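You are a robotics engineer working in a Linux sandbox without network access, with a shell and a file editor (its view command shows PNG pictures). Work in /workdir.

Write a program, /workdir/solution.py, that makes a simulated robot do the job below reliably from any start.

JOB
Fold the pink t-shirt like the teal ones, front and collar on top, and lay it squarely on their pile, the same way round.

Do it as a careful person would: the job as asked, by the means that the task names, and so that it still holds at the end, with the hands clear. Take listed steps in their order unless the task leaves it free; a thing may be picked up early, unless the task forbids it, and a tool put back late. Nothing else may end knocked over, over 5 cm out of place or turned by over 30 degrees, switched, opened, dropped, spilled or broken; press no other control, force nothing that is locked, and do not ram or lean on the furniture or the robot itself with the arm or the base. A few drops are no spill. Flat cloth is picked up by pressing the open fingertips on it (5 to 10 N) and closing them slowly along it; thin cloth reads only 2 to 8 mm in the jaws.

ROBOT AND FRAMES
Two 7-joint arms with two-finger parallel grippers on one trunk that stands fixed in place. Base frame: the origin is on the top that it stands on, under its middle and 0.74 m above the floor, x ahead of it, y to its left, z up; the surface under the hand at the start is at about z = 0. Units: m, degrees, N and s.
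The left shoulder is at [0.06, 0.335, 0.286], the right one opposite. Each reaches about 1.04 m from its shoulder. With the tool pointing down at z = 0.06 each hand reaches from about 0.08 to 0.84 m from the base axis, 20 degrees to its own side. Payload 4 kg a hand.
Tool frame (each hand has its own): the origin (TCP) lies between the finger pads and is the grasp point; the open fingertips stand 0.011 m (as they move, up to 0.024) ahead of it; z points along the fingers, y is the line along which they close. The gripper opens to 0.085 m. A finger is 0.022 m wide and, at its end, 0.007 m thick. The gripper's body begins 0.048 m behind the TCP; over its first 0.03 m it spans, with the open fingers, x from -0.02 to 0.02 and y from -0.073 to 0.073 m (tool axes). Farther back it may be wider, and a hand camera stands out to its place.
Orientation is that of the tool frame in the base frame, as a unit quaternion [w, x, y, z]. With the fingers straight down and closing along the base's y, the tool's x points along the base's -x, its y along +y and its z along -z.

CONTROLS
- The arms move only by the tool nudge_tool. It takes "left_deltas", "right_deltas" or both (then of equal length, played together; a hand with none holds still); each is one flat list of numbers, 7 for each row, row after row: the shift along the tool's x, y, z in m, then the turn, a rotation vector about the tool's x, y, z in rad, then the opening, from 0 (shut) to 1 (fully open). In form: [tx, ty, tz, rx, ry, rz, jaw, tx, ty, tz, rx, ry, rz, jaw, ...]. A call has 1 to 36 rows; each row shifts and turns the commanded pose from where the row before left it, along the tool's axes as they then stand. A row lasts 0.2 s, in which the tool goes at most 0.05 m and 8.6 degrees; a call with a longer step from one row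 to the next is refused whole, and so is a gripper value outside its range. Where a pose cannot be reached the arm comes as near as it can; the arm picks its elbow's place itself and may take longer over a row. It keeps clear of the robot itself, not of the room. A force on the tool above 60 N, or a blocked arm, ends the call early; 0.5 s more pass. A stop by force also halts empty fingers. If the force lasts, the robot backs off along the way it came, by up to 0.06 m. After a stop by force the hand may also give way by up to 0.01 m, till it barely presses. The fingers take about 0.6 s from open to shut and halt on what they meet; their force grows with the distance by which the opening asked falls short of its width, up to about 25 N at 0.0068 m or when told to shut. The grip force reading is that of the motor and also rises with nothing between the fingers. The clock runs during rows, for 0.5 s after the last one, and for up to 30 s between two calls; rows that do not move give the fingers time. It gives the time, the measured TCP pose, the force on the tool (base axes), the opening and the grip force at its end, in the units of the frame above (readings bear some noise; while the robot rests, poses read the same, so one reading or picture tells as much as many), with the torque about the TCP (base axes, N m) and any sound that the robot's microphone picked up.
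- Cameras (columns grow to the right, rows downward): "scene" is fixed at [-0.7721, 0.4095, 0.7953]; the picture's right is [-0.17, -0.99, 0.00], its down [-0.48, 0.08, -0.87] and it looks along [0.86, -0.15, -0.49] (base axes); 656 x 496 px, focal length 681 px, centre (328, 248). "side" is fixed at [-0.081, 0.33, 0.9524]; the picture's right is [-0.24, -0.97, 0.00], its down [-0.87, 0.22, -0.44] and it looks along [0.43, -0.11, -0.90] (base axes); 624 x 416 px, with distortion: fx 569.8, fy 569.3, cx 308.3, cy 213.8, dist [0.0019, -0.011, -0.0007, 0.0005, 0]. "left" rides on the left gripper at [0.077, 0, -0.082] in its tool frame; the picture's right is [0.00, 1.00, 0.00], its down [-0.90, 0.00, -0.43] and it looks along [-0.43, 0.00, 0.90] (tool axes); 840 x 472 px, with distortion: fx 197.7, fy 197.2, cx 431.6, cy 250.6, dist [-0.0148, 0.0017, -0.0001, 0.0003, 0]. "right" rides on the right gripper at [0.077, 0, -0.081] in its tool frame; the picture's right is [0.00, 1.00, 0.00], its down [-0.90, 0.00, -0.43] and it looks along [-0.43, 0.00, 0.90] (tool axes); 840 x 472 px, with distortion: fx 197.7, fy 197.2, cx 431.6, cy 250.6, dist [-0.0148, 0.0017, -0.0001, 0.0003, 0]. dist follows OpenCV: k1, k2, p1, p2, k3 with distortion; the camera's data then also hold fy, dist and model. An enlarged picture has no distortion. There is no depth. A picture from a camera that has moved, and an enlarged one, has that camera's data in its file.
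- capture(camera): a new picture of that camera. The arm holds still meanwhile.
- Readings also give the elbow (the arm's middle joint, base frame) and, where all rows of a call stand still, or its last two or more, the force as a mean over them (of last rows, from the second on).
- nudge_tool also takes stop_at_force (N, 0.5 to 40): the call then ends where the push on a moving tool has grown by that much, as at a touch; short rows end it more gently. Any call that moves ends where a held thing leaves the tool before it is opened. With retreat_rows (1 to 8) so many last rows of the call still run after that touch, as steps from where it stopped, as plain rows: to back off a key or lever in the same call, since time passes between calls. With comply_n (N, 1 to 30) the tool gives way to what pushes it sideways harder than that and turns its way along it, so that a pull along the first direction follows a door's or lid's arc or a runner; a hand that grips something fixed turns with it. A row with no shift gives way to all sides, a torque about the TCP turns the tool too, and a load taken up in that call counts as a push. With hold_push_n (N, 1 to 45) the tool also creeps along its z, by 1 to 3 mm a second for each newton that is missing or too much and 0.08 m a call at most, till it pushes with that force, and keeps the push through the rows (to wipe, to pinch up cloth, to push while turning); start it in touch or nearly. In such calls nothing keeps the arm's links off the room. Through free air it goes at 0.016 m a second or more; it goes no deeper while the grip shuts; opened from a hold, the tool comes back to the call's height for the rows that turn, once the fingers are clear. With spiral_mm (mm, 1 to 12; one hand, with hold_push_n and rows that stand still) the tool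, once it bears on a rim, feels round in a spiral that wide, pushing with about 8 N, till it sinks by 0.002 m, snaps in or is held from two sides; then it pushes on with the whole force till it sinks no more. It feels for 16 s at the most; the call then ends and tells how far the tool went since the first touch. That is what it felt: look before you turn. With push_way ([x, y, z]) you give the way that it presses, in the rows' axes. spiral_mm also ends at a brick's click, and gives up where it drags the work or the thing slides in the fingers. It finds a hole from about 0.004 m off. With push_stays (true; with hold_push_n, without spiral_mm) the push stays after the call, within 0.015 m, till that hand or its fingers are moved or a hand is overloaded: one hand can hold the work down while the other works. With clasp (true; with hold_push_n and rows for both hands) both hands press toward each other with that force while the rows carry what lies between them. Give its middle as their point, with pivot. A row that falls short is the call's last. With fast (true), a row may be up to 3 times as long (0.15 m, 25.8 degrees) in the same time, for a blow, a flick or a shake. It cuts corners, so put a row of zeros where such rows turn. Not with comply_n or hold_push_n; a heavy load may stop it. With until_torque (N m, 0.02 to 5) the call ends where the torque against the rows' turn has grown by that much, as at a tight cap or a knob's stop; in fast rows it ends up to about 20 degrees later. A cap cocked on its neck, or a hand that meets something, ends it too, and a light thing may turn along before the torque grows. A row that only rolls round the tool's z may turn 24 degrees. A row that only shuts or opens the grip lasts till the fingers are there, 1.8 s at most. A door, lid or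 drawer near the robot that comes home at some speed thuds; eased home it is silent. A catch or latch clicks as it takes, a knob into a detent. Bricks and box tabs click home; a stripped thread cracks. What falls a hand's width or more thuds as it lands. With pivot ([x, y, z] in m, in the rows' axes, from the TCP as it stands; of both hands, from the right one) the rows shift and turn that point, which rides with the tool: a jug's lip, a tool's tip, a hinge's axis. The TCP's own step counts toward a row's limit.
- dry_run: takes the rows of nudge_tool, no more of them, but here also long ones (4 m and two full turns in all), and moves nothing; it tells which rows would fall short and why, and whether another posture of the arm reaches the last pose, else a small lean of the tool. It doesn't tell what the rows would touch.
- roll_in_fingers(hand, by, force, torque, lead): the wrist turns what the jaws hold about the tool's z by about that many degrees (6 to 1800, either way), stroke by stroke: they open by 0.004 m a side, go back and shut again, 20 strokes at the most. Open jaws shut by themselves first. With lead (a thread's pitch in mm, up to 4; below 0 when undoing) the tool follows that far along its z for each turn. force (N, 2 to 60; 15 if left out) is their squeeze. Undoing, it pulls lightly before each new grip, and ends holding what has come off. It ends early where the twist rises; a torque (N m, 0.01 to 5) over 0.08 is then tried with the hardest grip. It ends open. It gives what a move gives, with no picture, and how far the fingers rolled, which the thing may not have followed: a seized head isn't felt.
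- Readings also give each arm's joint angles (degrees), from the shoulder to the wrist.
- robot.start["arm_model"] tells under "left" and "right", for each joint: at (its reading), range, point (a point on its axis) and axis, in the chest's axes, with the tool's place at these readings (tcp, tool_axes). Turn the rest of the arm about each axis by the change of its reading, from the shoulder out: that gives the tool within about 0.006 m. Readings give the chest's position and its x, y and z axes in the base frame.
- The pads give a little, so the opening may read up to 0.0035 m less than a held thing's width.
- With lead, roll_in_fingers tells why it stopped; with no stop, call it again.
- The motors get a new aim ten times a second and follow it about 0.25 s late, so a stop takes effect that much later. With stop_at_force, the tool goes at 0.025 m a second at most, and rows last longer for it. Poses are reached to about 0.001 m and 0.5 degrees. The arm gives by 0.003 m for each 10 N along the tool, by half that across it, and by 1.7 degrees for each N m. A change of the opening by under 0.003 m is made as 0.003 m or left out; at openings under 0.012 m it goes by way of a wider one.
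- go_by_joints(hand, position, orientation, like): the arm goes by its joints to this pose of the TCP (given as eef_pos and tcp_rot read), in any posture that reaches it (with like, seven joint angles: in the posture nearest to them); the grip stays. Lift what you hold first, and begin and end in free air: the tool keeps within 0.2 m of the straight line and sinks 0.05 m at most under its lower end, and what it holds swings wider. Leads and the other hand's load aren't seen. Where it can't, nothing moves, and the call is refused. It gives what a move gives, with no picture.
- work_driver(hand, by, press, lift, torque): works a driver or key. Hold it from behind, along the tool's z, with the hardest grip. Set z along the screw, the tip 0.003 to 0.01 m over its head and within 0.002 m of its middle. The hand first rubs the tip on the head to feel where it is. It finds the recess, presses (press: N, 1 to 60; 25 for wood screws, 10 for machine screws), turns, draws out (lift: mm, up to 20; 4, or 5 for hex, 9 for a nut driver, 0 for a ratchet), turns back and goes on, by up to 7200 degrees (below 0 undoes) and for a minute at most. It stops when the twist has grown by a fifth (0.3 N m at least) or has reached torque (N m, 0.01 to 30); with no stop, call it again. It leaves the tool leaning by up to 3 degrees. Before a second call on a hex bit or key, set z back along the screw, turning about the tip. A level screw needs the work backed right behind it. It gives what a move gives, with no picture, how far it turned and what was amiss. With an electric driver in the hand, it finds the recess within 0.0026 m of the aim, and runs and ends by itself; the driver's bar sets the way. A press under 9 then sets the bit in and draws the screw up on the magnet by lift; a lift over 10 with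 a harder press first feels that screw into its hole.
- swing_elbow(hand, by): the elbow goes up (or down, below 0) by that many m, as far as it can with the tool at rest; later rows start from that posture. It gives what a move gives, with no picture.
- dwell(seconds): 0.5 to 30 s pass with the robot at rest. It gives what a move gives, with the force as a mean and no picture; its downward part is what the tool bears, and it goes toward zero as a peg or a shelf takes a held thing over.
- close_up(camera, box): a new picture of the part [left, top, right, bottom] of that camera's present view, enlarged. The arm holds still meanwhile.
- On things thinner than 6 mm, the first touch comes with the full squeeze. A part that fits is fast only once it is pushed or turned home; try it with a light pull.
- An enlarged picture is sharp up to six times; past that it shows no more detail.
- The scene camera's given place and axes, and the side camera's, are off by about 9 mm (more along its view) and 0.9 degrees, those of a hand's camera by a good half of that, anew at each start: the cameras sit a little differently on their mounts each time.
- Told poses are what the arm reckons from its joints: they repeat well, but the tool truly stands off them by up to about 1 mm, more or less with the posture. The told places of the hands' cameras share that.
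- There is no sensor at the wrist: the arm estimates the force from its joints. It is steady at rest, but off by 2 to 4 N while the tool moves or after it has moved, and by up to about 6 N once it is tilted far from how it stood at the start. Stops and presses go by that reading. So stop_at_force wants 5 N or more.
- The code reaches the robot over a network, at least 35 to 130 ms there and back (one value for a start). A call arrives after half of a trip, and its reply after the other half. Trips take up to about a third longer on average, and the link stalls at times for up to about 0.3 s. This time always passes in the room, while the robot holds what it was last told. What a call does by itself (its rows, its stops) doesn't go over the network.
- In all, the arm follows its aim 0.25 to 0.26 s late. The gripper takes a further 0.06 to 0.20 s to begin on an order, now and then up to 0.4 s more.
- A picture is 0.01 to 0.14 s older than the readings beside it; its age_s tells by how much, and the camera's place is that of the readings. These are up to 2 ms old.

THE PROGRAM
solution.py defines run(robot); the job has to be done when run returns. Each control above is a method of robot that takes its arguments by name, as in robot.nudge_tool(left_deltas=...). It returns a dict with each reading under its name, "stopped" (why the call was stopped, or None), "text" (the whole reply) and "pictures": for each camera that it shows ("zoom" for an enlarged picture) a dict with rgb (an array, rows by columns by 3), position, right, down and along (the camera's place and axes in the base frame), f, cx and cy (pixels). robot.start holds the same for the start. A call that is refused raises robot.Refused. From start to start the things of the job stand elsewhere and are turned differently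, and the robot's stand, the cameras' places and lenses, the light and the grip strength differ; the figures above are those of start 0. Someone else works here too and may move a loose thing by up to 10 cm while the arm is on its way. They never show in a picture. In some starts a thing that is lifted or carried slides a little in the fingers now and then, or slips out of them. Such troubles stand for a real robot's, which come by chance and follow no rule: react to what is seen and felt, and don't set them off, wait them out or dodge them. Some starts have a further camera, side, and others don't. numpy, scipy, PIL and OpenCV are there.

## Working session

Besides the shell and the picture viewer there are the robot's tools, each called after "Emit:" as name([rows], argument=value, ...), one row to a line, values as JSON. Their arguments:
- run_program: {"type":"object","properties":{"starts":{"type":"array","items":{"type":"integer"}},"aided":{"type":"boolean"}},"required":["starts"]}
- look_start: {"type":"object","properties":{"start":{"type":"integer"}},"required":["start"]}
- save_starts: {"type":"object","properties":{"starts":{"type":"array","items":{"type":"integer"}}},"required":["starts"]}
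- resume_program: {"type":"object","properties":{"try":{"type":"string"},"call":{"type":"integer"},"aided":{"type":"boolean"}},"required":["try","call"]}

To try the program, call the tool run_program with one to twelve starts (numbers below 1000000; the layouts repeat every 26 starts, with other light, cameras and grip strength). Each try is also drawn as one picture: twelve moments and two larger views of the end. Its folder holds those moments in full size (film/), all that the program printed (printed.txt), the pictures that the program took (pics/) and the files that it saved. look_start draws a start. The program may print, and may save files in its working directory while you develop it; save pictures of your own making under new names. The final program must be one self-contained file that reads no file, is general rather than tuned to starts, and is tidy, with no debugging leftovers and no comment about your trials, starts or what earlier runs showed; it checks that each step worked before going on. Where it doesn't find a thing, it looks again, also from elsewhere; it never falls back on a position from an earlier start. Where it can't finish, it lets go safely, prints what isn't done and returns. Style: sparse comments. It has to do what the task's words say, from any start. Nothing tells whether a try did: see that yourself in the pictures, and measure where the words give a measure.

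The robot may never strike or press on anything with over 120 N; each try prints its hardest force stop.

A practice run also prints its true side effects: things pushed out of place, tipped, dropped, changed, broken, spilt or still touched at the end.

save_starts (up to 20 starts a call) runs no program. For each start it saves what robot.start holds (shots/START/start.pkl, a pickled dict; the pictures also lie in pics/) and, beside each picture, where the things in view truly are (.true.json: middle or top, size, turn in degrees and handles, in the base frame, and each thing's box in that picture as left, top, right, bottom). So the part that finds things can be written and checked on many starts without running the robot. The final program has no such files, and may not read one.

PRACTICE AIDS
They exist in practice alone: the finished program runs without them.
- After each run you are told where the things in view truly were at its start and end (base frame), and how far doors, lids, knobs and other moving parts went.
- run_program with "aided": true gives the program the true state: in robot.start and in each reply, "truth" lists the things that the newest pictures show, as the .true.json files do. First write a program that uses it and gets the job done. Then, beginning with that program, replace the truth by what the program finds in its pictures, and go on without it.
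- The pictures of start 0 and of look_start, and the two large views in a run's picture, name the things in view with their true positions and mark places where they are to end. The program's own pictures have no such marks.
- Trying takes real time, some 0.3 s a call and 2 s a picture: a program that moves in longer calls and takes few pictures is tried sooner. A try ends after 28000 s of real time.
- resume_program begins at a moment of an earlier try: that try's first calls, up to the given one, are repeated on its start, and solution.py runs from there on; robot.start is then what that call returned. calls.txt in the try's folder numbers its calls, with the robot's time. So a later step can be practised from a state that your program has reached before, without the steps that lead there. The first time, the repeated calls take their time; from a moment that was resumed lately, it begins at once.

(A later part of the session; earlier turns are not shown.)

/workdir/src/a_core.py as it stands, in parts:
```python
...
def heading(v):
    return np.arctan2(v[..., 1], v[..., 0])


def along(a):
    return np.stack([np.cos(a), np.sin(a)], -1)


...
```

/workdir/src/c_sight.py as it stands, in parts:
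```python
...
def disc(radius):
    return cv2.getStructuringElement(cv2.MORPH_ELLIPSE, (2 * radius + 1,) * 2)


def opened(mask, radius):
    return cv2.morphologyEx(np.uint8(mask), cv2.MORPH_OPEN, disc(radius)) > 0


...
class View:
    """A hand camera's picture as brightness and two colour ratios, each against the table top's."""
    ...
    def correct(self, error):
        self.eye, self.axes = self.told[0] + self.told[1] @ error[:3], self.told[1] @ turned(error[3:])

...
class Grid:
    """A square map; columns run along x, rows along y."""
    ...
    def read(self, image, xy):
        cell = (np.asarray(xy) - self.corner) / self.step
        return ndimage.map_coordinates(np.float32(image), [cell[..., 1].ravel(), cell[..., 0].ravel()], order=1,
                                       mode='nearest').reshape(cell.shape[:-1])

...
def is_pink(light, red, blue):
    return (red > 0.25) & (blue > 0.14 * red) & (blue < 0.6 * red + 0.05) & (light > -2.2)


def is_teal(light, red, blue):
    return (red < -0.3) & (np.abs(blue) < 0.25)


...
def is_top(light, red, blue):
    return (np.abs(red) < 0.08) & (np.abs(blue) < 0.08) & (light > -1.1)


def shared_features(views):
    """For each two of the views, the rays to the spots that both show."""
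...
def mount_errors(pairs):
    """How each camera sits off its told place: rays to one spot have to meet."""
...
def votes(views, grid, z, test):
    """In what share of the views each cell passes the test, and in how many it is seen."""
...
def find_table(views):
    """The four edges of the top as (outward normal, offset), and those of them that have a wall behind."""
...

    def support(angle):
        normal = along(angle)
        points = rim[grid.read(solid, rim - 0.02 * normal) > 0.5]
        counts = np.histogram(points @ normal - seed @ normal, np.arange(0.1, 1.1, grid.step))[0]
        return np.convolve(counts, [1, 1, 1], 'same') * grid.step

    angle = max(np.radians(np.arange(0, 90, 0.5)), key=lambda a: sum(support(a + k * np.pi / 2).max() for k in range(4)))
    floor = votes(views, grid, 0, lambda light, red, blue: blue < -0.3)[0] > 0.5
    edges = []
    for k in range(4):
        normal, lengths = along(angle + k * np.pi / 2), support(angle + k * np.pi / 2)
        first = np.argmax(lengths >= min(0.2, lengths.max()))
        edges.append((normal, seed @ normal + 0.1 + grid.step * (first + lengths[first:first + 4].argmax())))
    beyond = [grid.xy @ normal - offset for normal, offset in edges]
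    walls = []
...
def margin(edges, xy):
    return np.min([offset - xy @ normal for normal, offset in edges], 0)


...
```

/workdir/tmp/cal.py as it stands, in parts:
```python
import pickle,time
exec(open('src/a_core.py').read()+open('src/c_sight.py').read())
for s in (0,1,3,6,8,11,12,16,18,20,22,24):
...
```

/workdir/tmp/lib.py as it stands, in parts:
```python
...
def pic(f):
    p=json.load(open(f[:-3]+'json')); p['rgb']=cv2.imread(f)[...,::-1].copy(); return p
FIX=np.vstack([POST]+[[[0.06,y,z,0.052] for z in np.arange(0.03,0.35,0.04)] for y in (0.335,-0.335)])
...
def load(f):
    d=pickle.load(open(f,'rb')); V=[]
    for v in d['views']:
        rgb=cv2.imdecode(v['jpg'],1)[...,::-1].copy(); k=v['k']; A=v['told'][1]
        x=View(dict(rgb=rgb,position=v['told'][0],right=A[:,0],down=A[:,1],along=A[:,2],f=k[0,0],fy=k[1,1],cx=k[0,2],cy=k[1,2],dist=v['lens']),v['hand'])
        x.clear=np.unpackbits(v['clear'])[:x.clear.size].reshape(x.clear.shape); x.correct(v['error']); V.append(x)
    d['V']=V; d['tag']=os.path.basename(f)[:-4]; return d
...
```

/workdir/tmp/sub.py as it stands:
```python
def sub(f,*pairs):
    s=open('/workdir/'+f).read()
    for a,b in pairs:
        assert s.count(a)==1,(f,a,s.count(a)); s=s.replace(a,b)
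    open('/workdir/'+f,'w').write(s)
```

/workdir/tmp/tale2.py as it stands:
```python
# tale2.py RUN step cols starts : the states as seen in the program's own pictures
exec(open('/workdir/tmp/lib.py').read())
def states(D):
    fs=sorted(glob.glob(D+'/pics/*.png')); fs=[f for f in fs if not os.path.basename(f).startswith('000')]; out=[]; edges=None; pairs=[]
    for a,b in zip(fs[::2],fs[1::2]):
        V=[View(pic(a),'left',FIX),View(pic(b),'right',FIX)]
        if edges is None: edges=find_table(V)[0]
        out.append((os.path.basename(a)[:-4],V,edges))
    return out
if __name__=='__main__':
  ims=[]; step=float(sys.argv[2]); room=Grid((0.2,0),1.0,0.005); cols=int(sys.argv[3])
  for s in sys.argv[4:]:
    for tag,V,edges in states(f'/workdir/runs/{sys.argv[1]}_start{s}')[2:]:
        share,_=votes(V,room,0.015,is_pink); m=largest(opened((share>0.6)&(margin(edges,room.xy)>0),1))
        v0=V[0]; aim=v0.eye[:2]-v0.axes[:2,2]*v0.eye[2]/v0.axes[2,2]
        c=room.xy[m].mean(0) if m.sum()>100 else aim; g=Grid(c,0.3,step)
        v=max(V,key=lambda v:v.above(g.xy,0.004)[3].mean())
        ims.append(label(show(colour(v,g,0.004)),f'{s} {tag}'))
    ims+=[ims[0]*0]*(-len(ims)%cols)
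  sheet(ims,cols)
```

View /workdir/tmp/m.jpg

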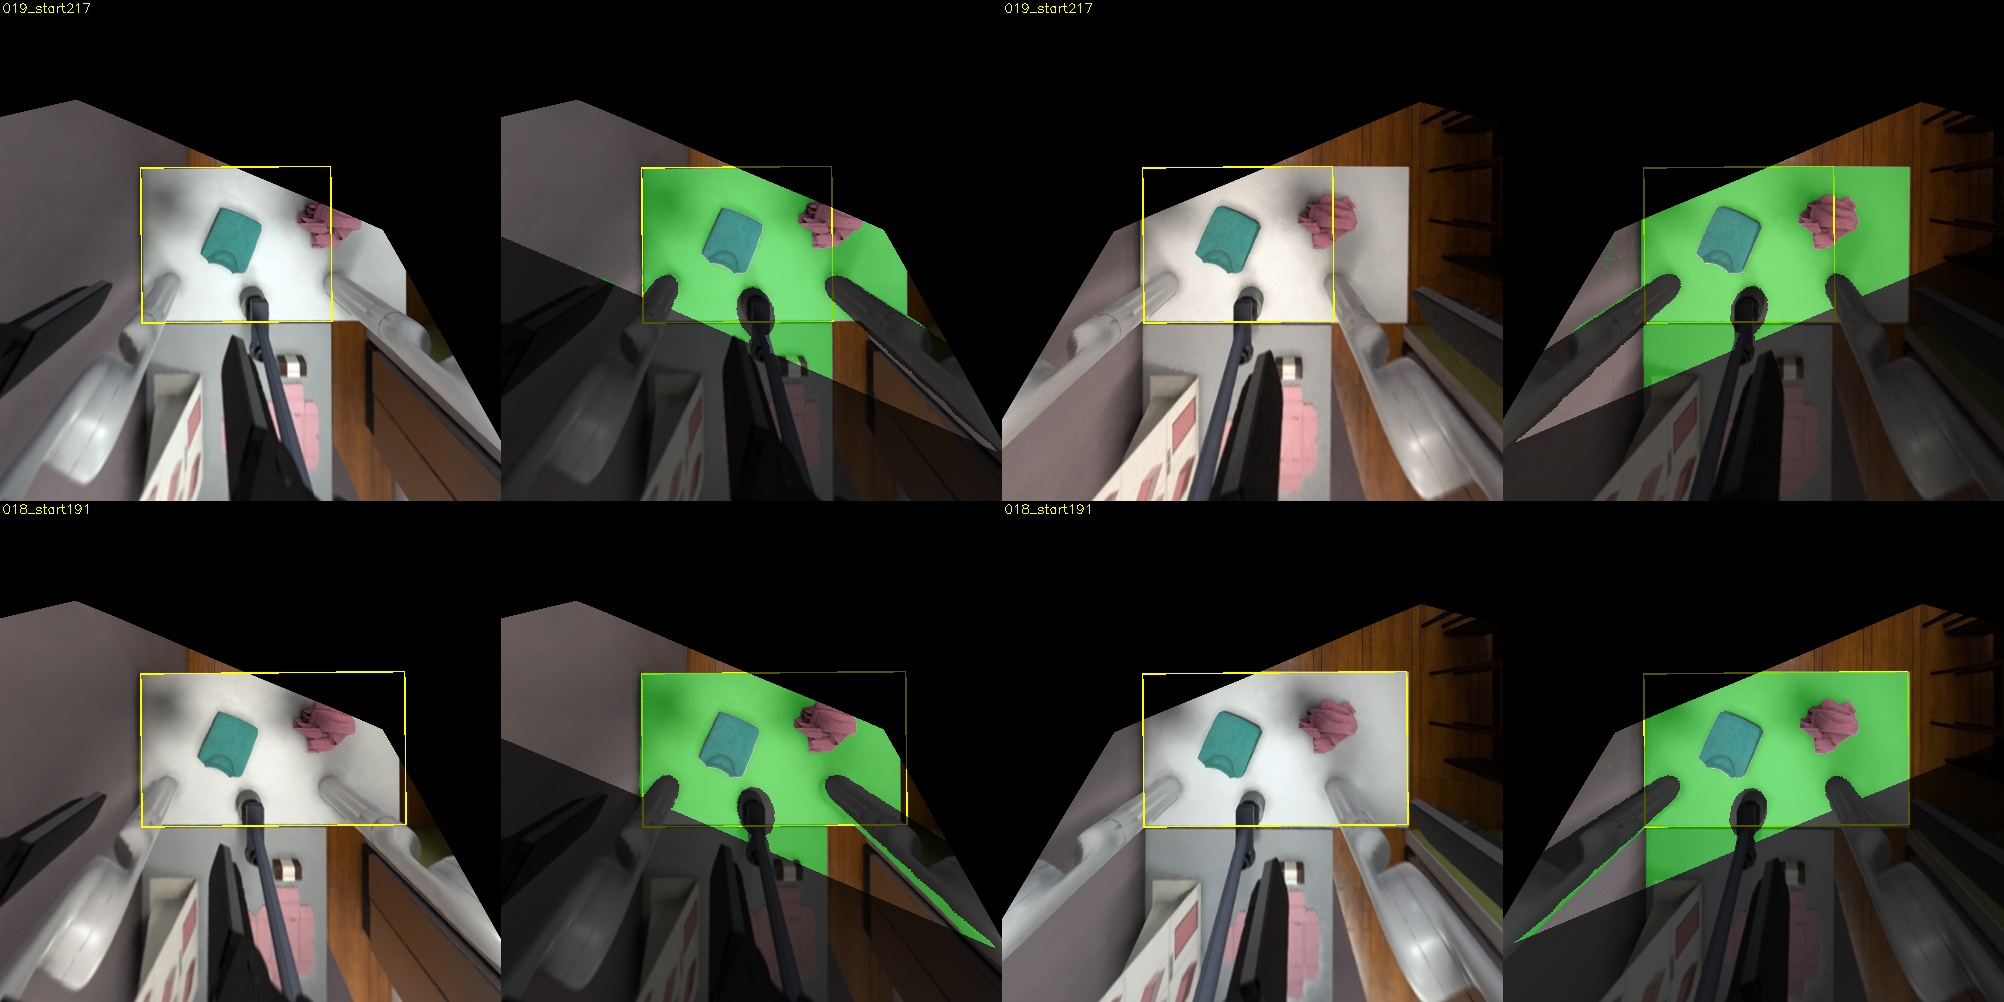

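```bash
cd /workdir; cat > tmp/tb2.py <<'EOF'
__name__='x'
exec(open('/workdir/tmp/tale2.py').read())
cv2.setNumThreads(1)
F='/workdir/tmp/firsts.pkl'
A=pickle.load(open(F,'rb')) if os.path.exists(F) else {}
for D in sorted(glob.glob('/workdir/runs/0[12]*_start*')):
    n=os.path.basename(D)
    if n in A: continue
    fs=[f for f in sorted(glob.glob(D+'/pics/*.png')) if not os.path.basename(f).startswith('000')]
    if len(fs)<2 or not(fs[0].endswith('left.png') and fs[1].endswith('right.png')): continue
    V=[View(pic(fs[0]),'left',FIX),View(pic(fs[1]),'right',FIX)]; A[n]=(fs[:2],mount_errors(shared_features(V)))
pickle.dump(A,open(F,'wb'))
for n,(fs,er) in sorted(A.items(),key=lambda t:(int(t[0].split('start')[1])%26,t[0])):
    V=[View(pic(fs[0]),'left',FIX),View(pic(fs[1]),'right',FIX)]
    for v in V: v.correct(er[v.hand])
    e,w=find_table(V); size=sorted([e[0][1]+e[2][1],e[1][1]+e[3][1]]); bad=abs(size[0]-0.62)>0.025 or abs(size[1]-1.06)>0.025
    print(int(n.split('start')[1])%26,n,round(np.degrees(heading(e[0][0]))),np.round([o for _,o in e],3),np.round(size,3),[round(np.degrees(heading(n))) for n,o in w],'BAD'*int(bad),flush=True)
EOF
time python3 tmp/tb2.py > tmp/tb_old.txt; wc -l tmp/tb_old.txt; cat tmp/tb_old.txt
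```

```text
98 tmp/tb_old.txt
0 014_start0 0 [0.55  0.551 0.066 0.493] [0.616 1.044] [-89] 
0 015_start104 0 [0.534 0.559 0.074 0.481] [0.608 1.04 ] [-89] 
0 016_start130 0 [0.538 0.559 0.078 0.485] [0.616 1.044] [-89] 
0 018_start182 0 [0.542 0.548 0.066 0.48 ] [0.608 1.028] [-90] BAD
0 019_start208 0 [0.554 0.564 0.058 0.484] [0.612 1.048] [-90] 
1 011_start1 0 [0.474 0.656 0.142 0.408] [0.616 1.064] [90] 
1 013_start1 0 [0.474 0.652 0.142 0.404] [0.616 1.056] [90] 
1 014_start1 0 [0.474 0.652 0.142 0.404] [0.616 1.056] [90] 
1 017_start157 90 [0.637 0.15  0.407 0.478] [0.628 1.044] [90] 
1 018_start183 0 [0.47  0.643 0.146 0.401] [0.616 1.044] [90] 
1 019_start209 0 [0.474 0.636 0.134 0.408] [0.608 1.044] [90] 
2 010_start2 0 [0.518 0.615 0.09  0.401] [0.608 1.016] [90] BAD
2 011_start2 0 [0.518 0.612 0.086 0.392] [0.604 1.004] [90] BAD
2 012_start2 0 [0.518 0.604 0.094 0.4  ] [0.612 1.004] [90] BAD
2 013_start2 0 [0.518 0.607 0.09  0.405] [0.608 1.012] [90] BAD
2 014_start2 0 [0.518 0.607 0.09  0.405] [0.608 1.012] [90] BAD
2 017_start158 90 [0.649 0.094 0.403 0.518] [0.612 1.052] [90] 
2 019_start210 0 [0.522 0.612 0.094 0.416] [0.616 1.028] [90] BAD
3 014_start3 90 [0.437 0.102 0.619 0.518] [0.62  1.056] [90] 
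3 015_start107 1 [0.522 0.433 0.102 0.627] [0.624 1.06 ] [91] 
3 016_start133 1 [0.522 0.425 0.086 0.619] [0.608 1.044] [91] 
3 018_start185 0 [0.522 0.432 0.09  0.612] [0.612 1.044] [90] 
3 019_start211 0 [0.522 0.435 0.086 0.617] [0.608 1.052] [90] 
4 011_start4 0 [0.526 0.623 0.094 0.417] [0.62 1.04] [90] 
4 013_start4 0 [0.526 0.623 0.102 0.413] [0.628 1.036] [90] 
4 014_start4 0 [0.526 0.624 0.098 0.412] [0.624 1.036] [90] 
4 017_start160 0 [0.53  0.643 0.09  0.405] [0.62  1.048] [90] 
4 018_start186 1 [0.534 0.633 0.086 0.411] [0.62  1.044] [91] 
4 019_start212 0 [0.522 0.644 0.106 0.412] [0.628 1.056] [90] 
5 011_start5 0 [0.522 0.644 0.082 0.4  ] [0.604 1.044] [90] 
5 013_start5 0 [0.526 0.643 0.086 0.405] [0.612 1.048] [90] 
5 014_start5 0 [0.526 0.643 0.086 0.405] [0.612 1.048] [90] 
5 017_start161 0 [0.526 0.643 0.09  0.409] [0.616 1.052] [90] 
5 019_start213 0 [0.518 0.636 0.098 0.408] [0.616 1.044] [90] 
6 015_start110 0 [0.526 0.44  0.094 0.616] [0.62  1.056] [90] 
6 016_start136 90 [0.441 0.094 0.599 0.518] [0.612 1.04 ] [90] 
6 018_start188 0 [0.522 0.428 0.086 0.608] [0.608 1.036] [90] 
6 019_start214 0 [0.53  0.447 0.09  0.613] [0.62 1.06] [90] 
7 011_start7 0 [0.53  0.636 0.098 0.412] [0.628 1.048] [90] 
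7 013_start7 0 [0.53  0.636 0.094 0.408] [0.624 1.044] [90] 
7 014_start7 0 [0.526 0.64  0.098 0.412] [0.624 1.052] [90] 
7 017_start163 0 [0.53  0.636 0.094 0.412] [0.624 1.048] [90] 
7 019_start215 0 [0.522 0.632 0.098 0.412] [0.62  1.044] [90] 
8 015_start112 0 [0.474 0.475 0.142 0.573] [0.616 1.048] [90] 
8 016_start138 0 [0.478 0.484 0.15  0.564] [0.628 1.048] [90] 
8 017_start164 0 [0.474 0.476 0.142 0.548] [0.616 1.024] [90] BAD
8 018_start190 0 [0.478 0.476 0.138 0.568] [0.616 1.044] [90] 
8 019_start216 0 [0.474 0.476 0.138 0.564] [0.612 1.04 ] [90] 
9 014_start9 0 [0.53  0.444 0.09  0.604] [0.62  1.048] [90] 
9 017_start165 90 [0.445 0.098 0.615 0.534] [0.632 1.06 ] [90] 
9 018_start191 0 [0.514 0.435 0.098 0.621] [0.612 1.056] [90] 
9 019_start217 0 [0.534 0.435 0.086 0.325] [0.62 0.76] [90] BAD
10 014_start10 0 [0.526 0.432 0.102 0.628] [0.628 1.06 ] [90] 
10 016_start140 0 [0.526 0.427 0.09  0.625] [0.616 1.052] [90] 
10 019_start218 0 [0.522 0.424 0.086 0.608] [0.608 1.032] [90] BAD
11 014_start11 45 [0.794 0.25  0.294 0.366] [0.616 1.088] [45] BAD
11 016_start141 46 [0.777 0.233 0.263 0.367] [0.6  1.04] [46] 
11 017_start167 46 [0.768 0.24  0.268 0.36 ] [0.6   1.036] [46] 
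11 018_start193 46 [0.78  0.24  0.272 0.372] [0.612 1.052] [46] 
11 019_start219 45 [0.79  0.238 0.25  0.374] [0.612 1.04 ] [45] 
12 014_start12 0 [0.538 0.451 0.074 0.589] [0.612 1.04 ] [-89] 
12 015_start116 1 [0.55  0.453 0.058 0.575] [0.608 1.028] [-89] BAD
12 016_start142 0 [0.546 0.459 0.07  0.581] [0.616 1.04 ] [-89] 
12 017_start168 0 [0.546 0.463 0.082 0.593] [0.628 1.056] [-89] 
12 018_start194 0 [0.538 0.448 0.07  0.58 ] [0.608 1.028] [-90] BAD
13 011_start13 0 [0.522 0.648 0.09  0.404] [0.612 1.052] [90] 
13 013_start13 0 [0.522 0.648 0.09  0.404] [0.612 1.052] [90] 
13 015_start117 90 [0.649 0.094 0.415 0.526] [0.62  1.064] [90] 
14 011_start14 90 [0.653 0.11  0.403 0.518] [0.628 1.056] [90] 
14 013_start14 89 [0.663 0.106 0.401 0.518] [0.624 1.064] [89] 
14 017_start170 89 [0.627 0.102 0.405 0.522] [0.624 1.032] [89] BAD
15 015_start119 0 [0.53  0.439 0.09  0.613] [0.62  1.052] [90] 
15 018_start197 0 [0.526 0.435 0.09  0.613] [0.616 1.048] [90] 
16 014_start16 0 [0.522 0.544 0.098 0.512] [0.62  1.056] [90] 
16 016_start146 0 [0.526 0.539 0.094 0.517] [0.62  1.056] [90] 
17 011_start17 0 [0.522 0.636 0.106 0.404] [0.628 1.04 ] [90] 
17 013_start17 0 [0.518 0.636 0.102 0.404] [0.62 1.04] [90] 
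18 015_start122 0 [0.546 0.559 0.078 0.485] [0.624 1.044] [-89] 
18 016_start148 0 [0.542 0.556 0.062 0.468] [0.604 1.024] [-90] BAD
18 018_start200 0 [0.546 0.564 0.074 0.48 ] [0.62  1.044] [-90] 
19 011_start19 0 [0.522 0.632 0.098 0.412] [0.62  1.044] [90] 
19 013_start19 0 [0.522 0.632 0.098 0.412] [0.62  1.044] [90] 
20 015_start124 90 [0.569 0.078 0.475 0.546] [0.624 1.044] [-90] 
20 016_start150 0 [0.538 0.543 0.066 0.465] [0.604 1.008] [-89] BAD
21 011_start21 0 [0.526 0.576 0.086 0.456] [0.612 1.032] [90] BAD
21 013_start21 0 [0.526 0.576 0.086 0.46 ] [0.612 1.036] [90] 
21 015_start125 0 [0.522 0.592 0.094 0.452] [0.616 1.044] [90] 
21 018_start203 1 [0.514 0.565 0.078 0.443] [0.592 1.008] [91] BAD
22 015_start126 0 [0.522 0.428 0.094 0.612] [0.616 1.04 ] [90] 
22 016_start152 0 [0.526 0.436 0.094 0.616] [0.62  1.052] [90] 
22 017_start178 0 [0.53  0.427 0.086 0.621] [0.616 1.048] [90] 
23 011_start23 90 [0.637 0.082 0.411 0.522] [0.604 1.048] [90] 
23 013_start23 0 [0.526 0.636 0.098 0.412] [0.624 1.048] [90] 
24 011_start24 0 [0.522 0.624 0.094 0.404] [0.616 1.028] [90] BAD
24 013_start24 89 [0.623 0.09  0.401 0.518] [0.608 1.024] [89] BAD
25 015_start129 0 [0.55  0.464 0.07  0.588] [0.62  1.052] [-90] 
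25 016_start155 0 [0.546 0.464 0.078 0.568] [0.624 1.032] [-90] BAD
25 017_start181 90 [0.469 0.07  0.583 0.55 ] [0.62  1.052] [-90] 
real	0m43.494s
user	0m38.760s
sys	0m3.988s
```

View /workdir/runs/019_start217/film.png

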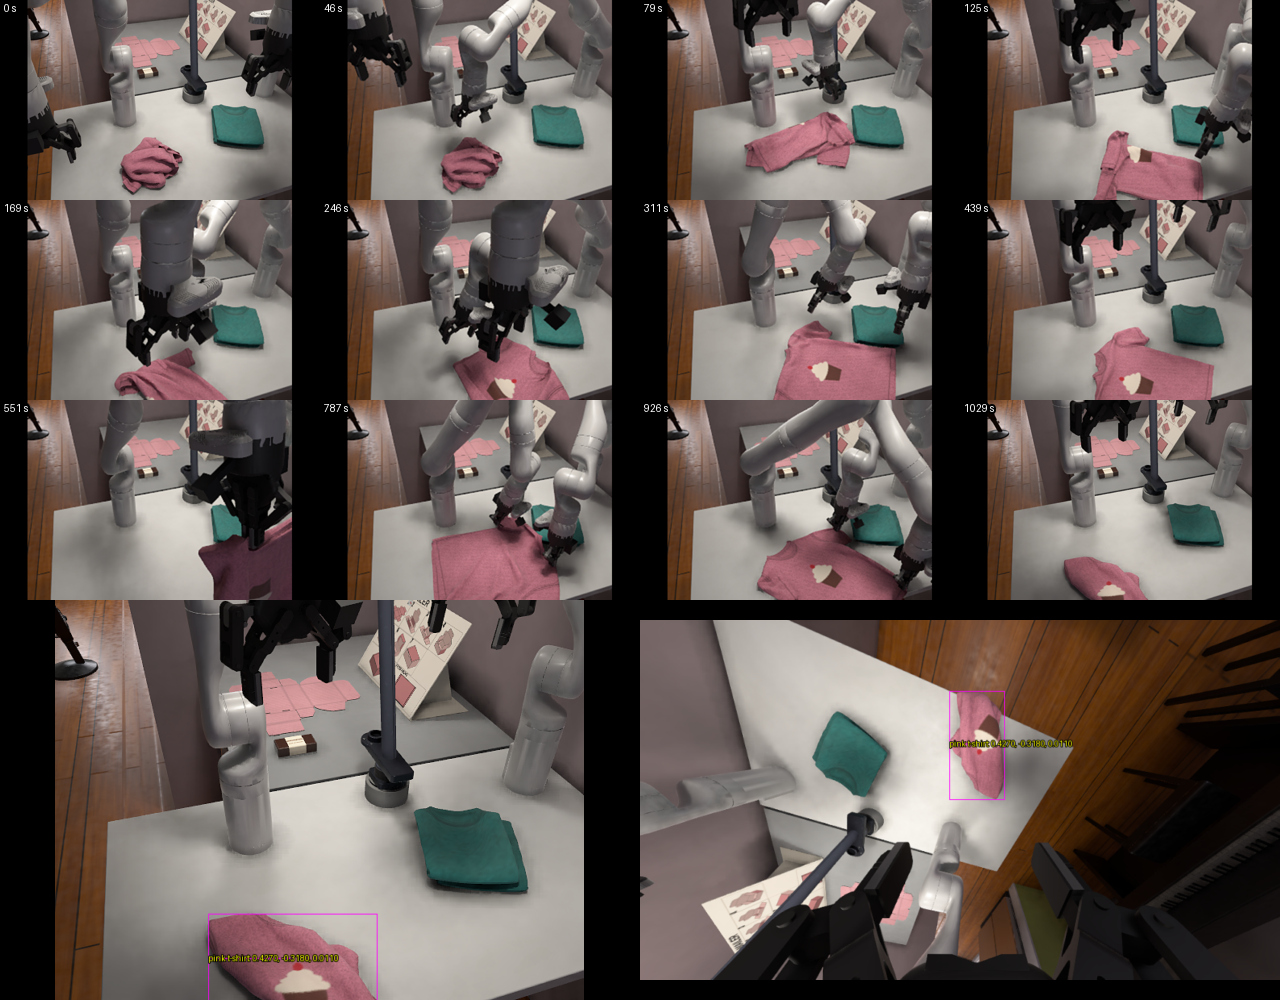

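```bash
cd /workdir; cat > tmp/tb3.py <<'EOF'
__name__='x'
exec(open('/workdir/tmp/tale2.py').read())
cv2.setNumThreads(1)
A=pickle.load(open('/workdir/tmp/firsts.pkl','rb'))
def ft(views):
    grid = Grid((0.2, 0), 1.0, 0.004)
    def bare(light, red, blue):
        crack = light < cv2.morphologyEx(light, cv2.MORPH_CLOSE, disc(3)) - 0.22
        cloth = cv2.dilate(np.uint8(is_pink(light, red, blue) | is_teal(light, red, blue)), disc(4)) > 0
        return is_top(light, red, blue) & ~crack | cloth
    share, seen = votes(views, grid, 0, bare)
    on, off = share > 0.6, (share <= 0.6) & (seen > 0)
    solid = opened(on, 4)
    rim = grid.xy[off & (cv2.dilate(np.uint8(solid), disc(1)) > 0)]
    seed = np.array([0.15, 0])
    def support(angle,cells=rim):
        normal = along(angle)
        points = cells[grid.read(solid, cells - 0.02 * normal) > 0.5]
        counts = np.histogram(points @ normal - seed @ normal, np.arange(0.1, 1.1, grid.step))[0]
        return np.convolve(counts, [1, 1, 1], 'same') * grid.step
    angle = max(np.radians(np.arange(0, 90, 0.5)), key=lambda a: sum(support(a + k * np.pi / 2).max() for k in range(4)))
    out=[]
    for k in range(4):
        a=angle+k*np.pi/2; L=support(a); W=support(a,grid.xy[seen>0])/3
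        out.append((along(a),L,W))
    return out
T={}
for n,(fs,er) in sorted(A.items(),key=lambda t:(int(t[0].split('start')[1])%26,t[0])):
    V=[View(pic(fs[0]),'left',FIX),View(pic(fs[1]),'right',FIX)]
    for v in V: v.correct(er[v.hand])
    e,w=find_table(V); row=[]
    for (normal,L,W),(n2,o) in zip(ft(V),e):
        if n=='019_start217' and abs(o-0.325)<0.01: o=0.62
        i=int(round((o-0.1-normal@[0.15,0])/0.004)); R=L/(W+0.1); j=np.argmax(R[:max(i-8,1)]); m=i-2+R[i-2:i+3].argmax()
        row.append(f'{L[m]:.2f}/{R[m]:.2f} vs {L[:max(i-8,1)].max():.2f}/{R[j]:.2f}')
    print(int(n.split('start')[1])%26,n,' | '.join(row),flush=True)
EOF
python3 tmp/tb3.py > tmp/tb3.txt; python3 - <<'EOF'
import re,numpy as np
rows=[(l.split()[1],[list(map(float,m)) for m in re.findall(r'([\d.]+)/([\d.]+) vs ([\d.]+)/([\d.]+)',l)]) for l in open('/workdir/tmp/tb3.txt')]
X=[(n,k,*e) for n,r in rows for k,e in enumerate(r)]
for name,key in (('true len low',lambda x:x[2]),('true ratio low',lambda x:x[3]),('false len high',lambda x:-x[4]),('false ratio high',lambda x:-x[5])):
    print(name); [print('  ',x) for x in sorted(X,key=key)[:8]]
EOF
```

```text
true len low
   ('010_start2', 1, 0.2, 0.25, 0.02, 0.03)
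   ('012_start2', 1, 0.2, 0.3, 0.02, 0.02)
   ('016_start141', 2, 0.2, 0.48, 0.03, 0.06)
   ('015_start116', 3, 0.2, 0.24, 0.04, 0.05)
   ('011_start24', 1, 0.2, 0.28, 0.03, 0.03)
   ('013_start24', 0, 0.2, 0.29, 0.02, 0.03)
   ('011_start2', 1, 0.21, 0.28, 0.02, 0.02)
   ('013_start2', 1, 0.21, 0.26, 0.03, 0.04)
true ratio low
   ('015_start116', 3, 0.2, 0.24, 0.04, 0.05)
   ('010_start2', 1, 0.2, 0.25, 0.02, 0.03)
   ('013_start2', 1, 0.21, 0.26, 0.03, 0.04)
   ('014_start2', 1, 0.21, 0.26, 0.03, 0.04)
   ('019_start210', 1, 0.21, 0.27, 0.02, 0.03)
   ('011_start2', 1, 0.21, 0.28, 0.02, 0.02)
   ('011_start24', 1, 0.2, 0.28, 0.03, 0.03)
   ('013_start24', 0, 0.2, 0.29, 0.02, 0.03)
false len high
   ('019_start217', 3, 0.55, 0.8, 0.2, 0.25)
   ('016_start133', 3, 0.32, 0.71, 0.19, 0.22)
   ('015_start107', 3, 0.36, 0.64, 0.18, 0.22)
   ('018_start185', 3, 0.35, 0.59, 0.18, 0.22)
   ('019_start211', 3, 0.32, 0.71, 0.18, 0.21)
   ('014_start9', 3, 0.55, 0.81, 0.18, 0.22)
   ('017_start165', 2, 0.43, 0.63, 0.18, 0.22)
   ('016_start140', 3, 0.36, 0.67, 0.18, 0.22)
false ratio high
   ('019_start217', 3, 0.55, 0.8, 0.2, 0.25)
   ('015_start117', 0, 0.34, 0.72, 0.18, 0.25)
   ('018_start197', 3, 0.53, 0.79, 0.18, 0.23)
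   ('015_start107', 3, 0.36, 0.64, 0.18, 0.22)
   ('016_start133', 3, 0.32, 0.71, 0.19, 0.22)
   ('018_start185', 3, 0.35, 0.59, 0.18, 0.22)
   ('014_start9', 3, 0.55, 0.81, 0.18, 0.22)
   ('017_start165', 2, 0.43, 0.63, 0.18, 0.22)
```

```bash
cd /workdir; python3 - <<'EOF'
exec(open('/workdir/tmp/sub.py').read())
sub('src/c_sight.py',
("""    def support(angle):
        normal = along(angle)
        points = rim[grid.read(solid, rim - 0.02 * normal) > 0.5]
        counts = np.histogram(points @ normal - seed @ normal, np.arange(0.1, 1.1, grid.step))[0]
        return np.convolve(counts, [1, 1, 1], 'same') * grid.step

    angle = max(np.radians(np.arange(0, 90, 0.5)), key=lambda a: sum(support(a + k * np.pi / 2).max() for k in range(4)))
    floor = votes(views, grid, 0, lambda light, red, blue: blue < -0.3)[0] > 0.5
    edges = []
    for k in range(4):
        normal, lengths = along(angle + k * np.pi / 2), support(angle + k * np.pi / 2)
        first = np.argmax(lengths >= min(0.2, lengths.max()))
        edges.append((normal, seed @ normal + 0.1 + grid.step * (first + lengths[first:first + 4].argmax())))
""","""    def support(normal, points):
        points = points[grid.read(solid, points - 0.02 * normal) > 0.5]
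        counts = np.histogram(points @ normal - seed @ normal, np.arange(0.1, 1.1, grid.step))[0]
        return np.convolve(counts, [1, 1, 1], 'same') * grid.step

    def nearest_edge(normal, points):
        lengths = support(normal, points)
        first = np.argmax(lengths >= min(0.2, lengths.max()))
        return normal, seed @ normal + 0.1 + grid.step * (first + lengths[first:first + 4].argmax())

    normals = max(along(np.radians(np.arange(0, 90, 0.5)[:, None] + [0, 90, 180, 270])),
                  key=lambda normals: sum(support(normal, rim).max() for normal in normals))
    edges = [nearest_edge(normal, rim) for normal in normals]
    for _ in range(2):  # only the rim between an edge's two neighbours counts: another table may stand behind
        edges = [nearest_edge(normal, rim[margin([edges[k - 1], edges[k - 3]], rim) > 0]) for k, normal in enumerate(normals)]
    floor = votes(views, grid, 0, lambda light, red, blue: blue < -0.3)[0] > 0.5
"""))
s=open('tmp/tb3.py').read()
s=s.replace("def ft(views):","def ft(views,e):").replace("L=support(a);","L=support(a,rim[margin([e[k-1],e[k-3]],rim)>0]);").replace("zip(ft(V),e)","zip(ft(V,e),e)")
open('tmp/tb3.py','w').write(s)
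EOF
(python3 tmp/tb2.py > tmp/tb_new.txt &) ; python3 tmp/tb3.py > tmp/tb3.txt; diff tmp/tb_old.txt tmp/tb_new.txt | grep '^[<>]'; python3 - <<'EOF'
import re,numpy as np
rows=[(l.split()[1],[list(map(float,m)) for m in re.findall(r'([\d.]+)/([\d.]+) vs ([\d.]+)/([\d.]+)',l)]) for l in open('/workdir/tmp/tb3.txt')]
X=[(n,k,*e) for n,r in rows for k,e in enumerate(r)]
for name,key in (('true len low',lambda x:x[2]),('false len high',lambda x:-x[4])):
    print(name); [print('  ',x) for x in sorted(X,key=key)[:14]]
EOF
```

```text
< 0 014_start0 0 [0.55  0.551 0.066 0.493] [0.616 1.044] [-89] 
< 0 015_start104 0 [0.534 0.559 0.074 0.481] [0.608 1.04 ] [-89] 
< 0 016_start130 0 [0.538 0.559 0.078 0.485] [0.616 1.044] [-89] 
< 0 018_start182 0 [0.542 0.548 0.066 0.48 ] [0.608 1.028] [-90] BAD
< 0 019_start208 0 [0.554 0.564 0.058 0.484] [0.612 1.048] [-90] 
< 1 011_start1 0 [0.474 0.656 0.142 0.408] [0.616 1.064] [90] 
< 1 013_start1 0 [0.474 0.652 0.142 0.404] [0.616 1.056] [90] 
< 1 014_start1 0 [0.474 0.652 0.142 0.404] [0.616 1.056] [90] 
< 1 017_start157 90 [0.637 0.15  0.407 0.478] [0.628 1.044] [90] 
< 1 018_start183 0 [0.47  0.643 0.146 0.401] [0.616 1.044] [90] 
< 1 019_start209 0 [0.474 0.636 0.134 0.408] [0.608 1.044] [90] 
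< 2 010_start2 0 [0.518 0.615 0.09  0.401] [0.608 1.016] [90] BAD
< 2 011_start2 0 [0.518 0.612 0.086 0.392] [0.604 1.004] [90] BAD
< 2 012_start2 0 [0.518 0.604 0.094 0.4  ] [0.612 1.004] [90] BAD
< 2 013_start2 0 [0.518 0.607 0.09  0.405] [0.608 1.012] [90] BAD
< 2 014_start2 0 [0.518 0.607 0.09  0.405] [0.608 1.012] [90] BAD
< 2 017_start158 90 [0.649 0.094 0.403 0.518] [0.612 1.052] [90] 
< 2 019_start210 0 [0.522 0.612 0.094 0.416] [0.616 1.028] [90] BAD
< 3 014_start3 90 [0.437 0.102 0.619 0.518] [0.62  1.056] [90] 
< 3 015_start107 1 [0.522 0.433 0.102 0.627] [0.624 1.06 ] [91] 
< 3 016_start133 1 [0.522 0.425 0.086 0.619] [0.608 1.044] [91] 
< 3 018_start185 0 [0.522 0.432 0.09  0.612] [0.612 1.044] [90] 
< 3 019_start211 0 [0.522 0.435 0.086 0.617] [0.608 1.052] [90] 
< 4 011_start4 0 [0.526 0.623 0.094 0.417] [0.62 1.04] [90] 
< 4 013_start4 0 [0.526 0.623 0.102 0.413] [0.628 1.036] [90] 
< 4 014_start4 0 [0.526 0.624 0.098 0.412] [0.624 1.036] [90] 
< 4 017_start160 0 [0.53  0.643 0.09  0.405] [0.62  1.048] [90] 
< 4 018_start186 1 [0.534 0.633 0.086 0.411] [0.62  1.044] [91] 
< 4 019_start212 0 [0.522 0.644 0.106 0.412] [0.628 1.056] [90] 
< 5 011_start5 0 [0.522 0.644 0.082 0.4  ] [0.604 1.044] [90] 
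< 5 013_start5 0 [0.526 0.643 0.086 0.405] [0.612 1.048] [90] 
< 5 014_start5 0 [0.526 0.643 0.086 0.405] [0.612 1.048] [90] 
< 5 017_start161 0 [0.526 0.643 0.09  0.409] [0.616 1.052] [90] 
< 5 019_start213 0 [0.518 0.636 0.098 0.408] [0.616 1.044] [90] 
< 6 015_start110 0 [0.526 0.44  0.094 0.616] [0.62  1.056] [90] 
< 6 016_start136 90 [0.441 0.094 0.599 0.518] [0.612 1.04 ] [90] 
< 6 018_start188 0 [0.522 0.428 0.086 0.608] [0.608 1.036] [90] 
< 6 019_start214 0 [0.53  0.447 0.09  0.613] [0.62 1.06] [90] 
< 7 011_start7 0 [0.53  0.636 0.098 0.412] [0.628 1.048] [90] 
< 7 013_start7 0 [0.53  0.636 0.094 0.408] [0.624 1.044] [90] 
< 7 014_start7 0 [0.526 0.64  0.098 0.412] [0.624 1.052] [90] 
< 7 017_start163 0 [0.53  0.636 0.094 0.412] [0.624 1.048] [90] 
< 7 019_start215 0 [0.522 0.632 0.098 0.412] [0.62  1.044] [90] 
< 8 015_start112 0 [0.474 0.475 0.142 0.573] [0.616 1.048] [90] 
< 8 016_start138 0 [0.478 0.484 0.15  0.564] [0.628 1.048] [90] 
< 8 017_start164 0 [0.474 0.476 0.142 0.548] [0.616 1.024] [90] BAD
< 8 018_start190 0 [0.478 0.476 0.138 0.568] [0.616 1.044] [90] 
< 8 019_start216 0 [0.474 0.476 0.138 0.564] [0.612 1.04 ] [90] 
< 9 014_start9 0 [0.53  0.444 0.09  0.604] [0.62  1.048] [90] 
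< 9 017_start165 90 [0.445 0.098 0.615 0.534] [0.632 1.06 ] [90] 
< 9 018_start191 0 [0.514 0.435 0.098 0.621] [0.612 1.056] [90] 
< 9 019_start217 0 [0.534 0.435 0.086 0.325] [0.62 0.76] [90] BAD
< 10 014_start10 0 [0.526 0.432 0.102 0.628] [0.628 1.06 ] [90] 
< 10 016_start140 0 [0.526 0.427 0.09  0.625] [0.616 1.052] [90] 
< 10 019_start218 0 [0.522 0.424 0.086 0.608] [0.608 1.032] [90] BAD
< 11 014_start11 45 [0.794 0.25  0.294 0.366] [0.616 1.088] [45] BAD
< 11 016_start141 46 [0.777 0.233 0.263 0.367] [0.6  1.04] [46] 
< 11 017_start167 46 [0.768 0.24  0.268 0.36 ] [0.6   1.036] [46] 
< 11 018_start193 46 [0.78  0.24  0.272 0.372] [0.612 1.052] [46] 
< 11 019_start219 45 [0.79  0.238 0.25  0.374] [0.612 1.04 ] [45] 
< 12 014_start12 0 [0.538 0.451 0.074 0.589] [0.612 1.04 ] [-89] 
< 12 015_start116 1 [0.55  0.453 0.058 0.575] [0.608 1.028] [-89] BAD
< 12 016_start142 0 [0.546 0.459 0.07  0.581] [0.616 1.04 ] [-89] 
< 12 017_start168 0 [0.546 0.463 0.082 0.593] [0.628 1.056] [-89] 
< 12 018_start194 0 [0.538 0.448 0.07  0.58 ] [0.608 1.028] [-90] BAD
< 13 011_start13 0 [0.522 0.648 0.09  0.404] [0.612 1.052] [90] 
< 13 013_start13 0 [0.522 0.648 0.09  0.404] [0.612 1.052] [90] 
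< 13 015_start117 90 [0.649 0.094 0.415 0.526] [0.62  1.064] [90] 
< 14 011_start14 90 [0.653 0.11  0.403 0.518] [0.628 1.056] [90] 
< 14 013_start14 89 [0.663 0.106 0.401 0.518] [0.624 1.064] [89] 
< 14 017_start170 89 [0.627 0.102 0.405 0.522] [0.624 1.032] [89] BAD
< 15 015_start119 0 [0.53  0.439 0.09  0.613] [0.62  1.052] [90] 
< 15 018_start197 0 [0.526 0.435 0.09  0.613] [0.616 1.048] [90] 
< 16 014_start16 0 [0.522 0.544 0.098 0.512] [0.62  1.056] [90] 
< 16 016_start146 0 [0.526 0.539 0.094 0.517] [0.62  1.056] [90] 
< 17 011_start17 0 [0.522 0.636 0.106 0.404] [0.628 1.04 ] [90] 
< 17 013_start17 0 [0.518 0.636 0.102 0.404] [0.62 1.04] [90] 
< 18 015_start122 0 [0.546 0.559 0.078 0.485] [0.624 1.044] [-89] 
< 18 016_start148 0 [0.542 0.556 0.062 0.468] [0.604 1.024] [-90] BAD
< 18 018_start200 0 [0.546 0.564 0.074 0.48 ] [0.62  1.044] [-90] 
< 19 011_start19 0 [0.522 0.632 0.098 0.412] [0.62  1.044] [90] 
< 19 013_start19 0 [0.522 0.632 0.098 0.412] [0.62  1.044] [90] 
< 20 015_start124 90 [0.569 0.078 0.475 0.546] [0.624 1.044] [-90] 
< 20 016_start150 0 [0.538 0.543 0.066 0.465] [0.604 1.008] [-89] BAD
< 21 011_start21 0 [0.526 0.576 0.086 0.456] [0.612 1.032] [90] BAD
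< 21 013_start21 0 [0.526 0.576 0.086 0.46 ] [0.612 1.036] [90] 
< 21 015_start125 0 [0.522 0.592 0.094 0.452] [0.616 1.044] [90] 
< 21 018_start203 1 [0.514 0.565 0.078 0.443] [0.592 1.008] [91] BAD
< 22 015_start126 0 [0.522 0.428 0.094 0.612] [0.616 1.04 ] [90] 
< 22 016_start152 0 [0.526 0.436 0.094 0.616] [0.62  1.052] [90] 
< 22 017_start178 0 [0.53  0.427 0.086 0.621] [0.616 1.048] [90] 
< 23 011_start23 90 [0.637 0.082 0.411 0.522] [0.604 1.048] [90] 
< 23 013_start23 0 [0.526 0.636 0.098 0.412] [0.624 1.048] [90] 
< 24 011_start24 0 [0.522 0.624 0.094 0.404] [0.616 1.028] [90] BAD
< 24 013_start24 89 [0.623 0.09  0.401 0.518] [0.608 1.024] [89] BAD
< 25 015_start129 0 [0.55  0.464 0.07  0.588] [0.62  1.052] [-90] 
< 25 016_start155 0 [0.546 0.464 0.078 0.568] [0.624 1.032] [-90] BAD
< 25 017_start181 90 [0.469 0.07  0.583 0.55 ] [0.62  1.052] [-90] 
true len low
false len highTraceback (most recent call last):
  File "/workdir/tmp/tb3.py", line 4, in <module>
    A=pickle.load(open('/workdir/tmp/firsts.pkl','rb'))
EOFError: Ran out of input
```

```bash
cd /workdir; sleep 20; python3 tmp/tb3.py > tmp/tb3.txt; wc -l tmp/tb_new.txt; diff tmp/tb_old.txt tmp/tb_new.txt | grep '^[<>]' | sort -k3,3 -s | head -50; python3 - <<'EOF'
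import re,numpy as np
rows=[(l.split()[1],[list(map(float,m)) for m in re.findall(r'([\d.]+)/([\d.]+) vs ([\d.]+)/([\d.]+)',l)]) for l in open('/workdir/tmp/tb3.txt')]
X=[(n,k,*e) for n,r in rows for k,e in enumerate(r)]
for name,key in (('true len low',lambda x:x[2]),('false len high',lambda x:-x[4])):
    print(name); [print('  ',x) for x in sorted(X,key=key)[:12]]
EOF
```

```text
98 tmp/tb_new.txt
< 5 013_start5 0 [0.526 0.643 0.086 0.405] [0.612 1.048] [90] 
> 5 013_start5 0 [0.526 0.647 0.086 0.405] [0.612 1.052] [90] 
< 10 014_start10 0 [0.526 0.432 0.102 0.628] [0.628 1.06 ] [90] 
> 10 014_start10 0 [0.526 0.424 0.102 0.628] [0.628 1.052] [90] 
< 5 014_start5 0 [0.526 0.643 0.086 0.405] [0.612 1.048] [90] 
> 5 014_start5 0 [0.526 0.647 0.086 0.405] [0.612 1.052] [90] 
< 7 014_start7 0 [0.526 0.64  0.098 0.412] [0.624 1.052] [90] 
> 7 014_start7 0 [0.526 0.632 0.098 0.412] [0.624 1.044] [90] 
< 3 015_start107 1 [0.522 0.433 0.102 0.627] [0.624 1.06 ] [91] 
> 3 015_start107 1 [0.522 0.437 0.102 0.627] [0.624 1.064] [91] 
< 6 015_start110 0 [0.526 0.44  0.094 0.616] [0.62  1.056] [90] 
> 6 015_start110 0 [0.526 0.432 0.094 0.616] [0.62  1.048] [90] 
< 3 016_start133 1 [0.522 0.425 0.086 0.619] [0.608 1.044] [91] 
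> 3 016_start133 1 [0.522 0.429 0.086 0.619] [0.608 1.048] [91] 
< 6 016_start136 90 [0.441 0.094 0.599 0.518] [0.612 1.04 ] [90] 
> 6 016_start136 90 [0.437 0.094 0.599 0.518] [0.612 1.036] [90] 
< 10 016_start140 0 [0.526 0.427 0.09  0.625] [0.616 1.052] [90] 
> 10 016_start140 0 [0.526 0.431 0.09  0.625] [0.616 1.056] [90] 
< 18 016_start148 0 [0.542 0.556 0.062 0.468] [0.604 1.024] [-90] BAD
> 18 016_start148 0 [0.542 0.556 0.062 0.464] [0.604 1.02 ] [-90] BAD
< 22 017_start178 0 [0.53  0.427 0.086 0.621] [0.616 1.048] [90] 
> 22 017_start178 0 [0.53  0.431 0.086 0.621] [0.616 1.052] [90] 
< 3 018_start185 0 [0.522 0.432 0.09  0.612] [0.612 1.044] [90] 
> 3 018_start185 0 [0.522 0.428 0.09  0.612] [0.612 1.04 ] [90] 
< 6 018_start188 0 [0.522 0.428 0.086 0.608] [0.608 1.036] [90] 
> 6 018_start188 0 [0.522 0.432 0.086 0.608] [0.608 1.04 ] [90] 
< 11 018_start193 46 [0.78  0.24  0.272 0.372] [0.612 1.052] [46] 
> 11 018_start193 46 [0.784 0.24  0.272 0.372] [0.612 1.056] [46] 
< 15 018_start197 0 [0.526 0.435 0.09  0.613] [0.616 1.048] [90] 
> 15 018_start197 0 [0.526 0.431 0.09  0.613] [0.616 1.044] [90] 
< 1 019_start209 0 [0.474 0.636 0.134 0.408] [0.608 1.044] [90] 
> 1 019_start209 0 [0.474 0.632 0.134 0.408] [0.608 1.04 ] [90] 
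< 6 019_start214 0 [0.53  0.447 0.09  0.613] [0.62 1.06] [90] 
> 6 019_start214 0 [0.53  0.451 0.09  0.613] [0.62  1.064] [90] 
< 9 019_start217 0 [0.534 0.435 0.086 0.325] [0.62 0.76] [90] BAD
> 9 019_start217 0 [0.534 0.431 0.086 0.625] [0.62  1.056] [90] 
< 10 019_start218 0 [0.522 0.424 0.086 0.608] [0.608 1.032] [90] BAD
> 10 019_start218 0 [0.522 0.432 0.086 0.608] [0.608 1.04 ] [90] 
true len low
   ('010_start2', 1, 0.2, 0.25, 0.0, 0.0)
   ('012_start2', 1, 0.2, 0.3, 0.01, 0.01)
   ('016_start141', 2, 0.2, 0.48, 0.01, 0.02)
   ('015_start116', 3, 0.2, 0.24, 0.01, 0.02)
   ('011_start24', 1, 0.2, 0.28, 0.03, 0.03)
   ('013_start24', 0, 0.2, 0.29, 0.02, 0.03)
   ('011_start2', 1, 0.21, 0.28, 0.01, 0.01)
   ('013_start2', 1, 0.21, 0.26, 0.01, 0.02)
   ('014_start2', 1, 0.21, 0.26, 0.01, 0.02)
   ('019_start210', 1, 0.21, 0.27, 0.02, 0.03)
   ('017_start164', 3, 0.21, 0.37, 0.01, 0.02)
   ('017_start170', 0, 0.21, 0.3, 0.01, 0.01)
false len high
   ('015_start117', 0, 0.34, 0.72, 0.18, 0.25)
   ('013_start4', 1, 0.41, 0.49, 0.06, 0.07)
   ('011_start4', 1, 0.41, 0.5, 0.05, 0.06)
   ('014_start11', 2, 0.22, 0.6, 0.05, 0.09)
   ('019_start210', 3, 0.27, 0.59, 0.04, 0.07)
   ('013_start4', 2, 0.54, 0.74, 0.04, 0.05)
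   ('011_start5', 2, 0.38, 0.7, 0.04, 0.07)
   ('011_start24', 0, 0.94, 0.86, 0.04, 0.04)
   ('013_start24', 3, 0.88, 0.79, 0.04, 0.04)
   ('013_start1', 0, 1.03, 0.89, 0.03, 0.02)
   ('019_start210', 0, 0.94, 0.87, 0.03, 0.03)
   ('011_start4', 2, 0.46, 0.6, 0.03, 0.04)
```

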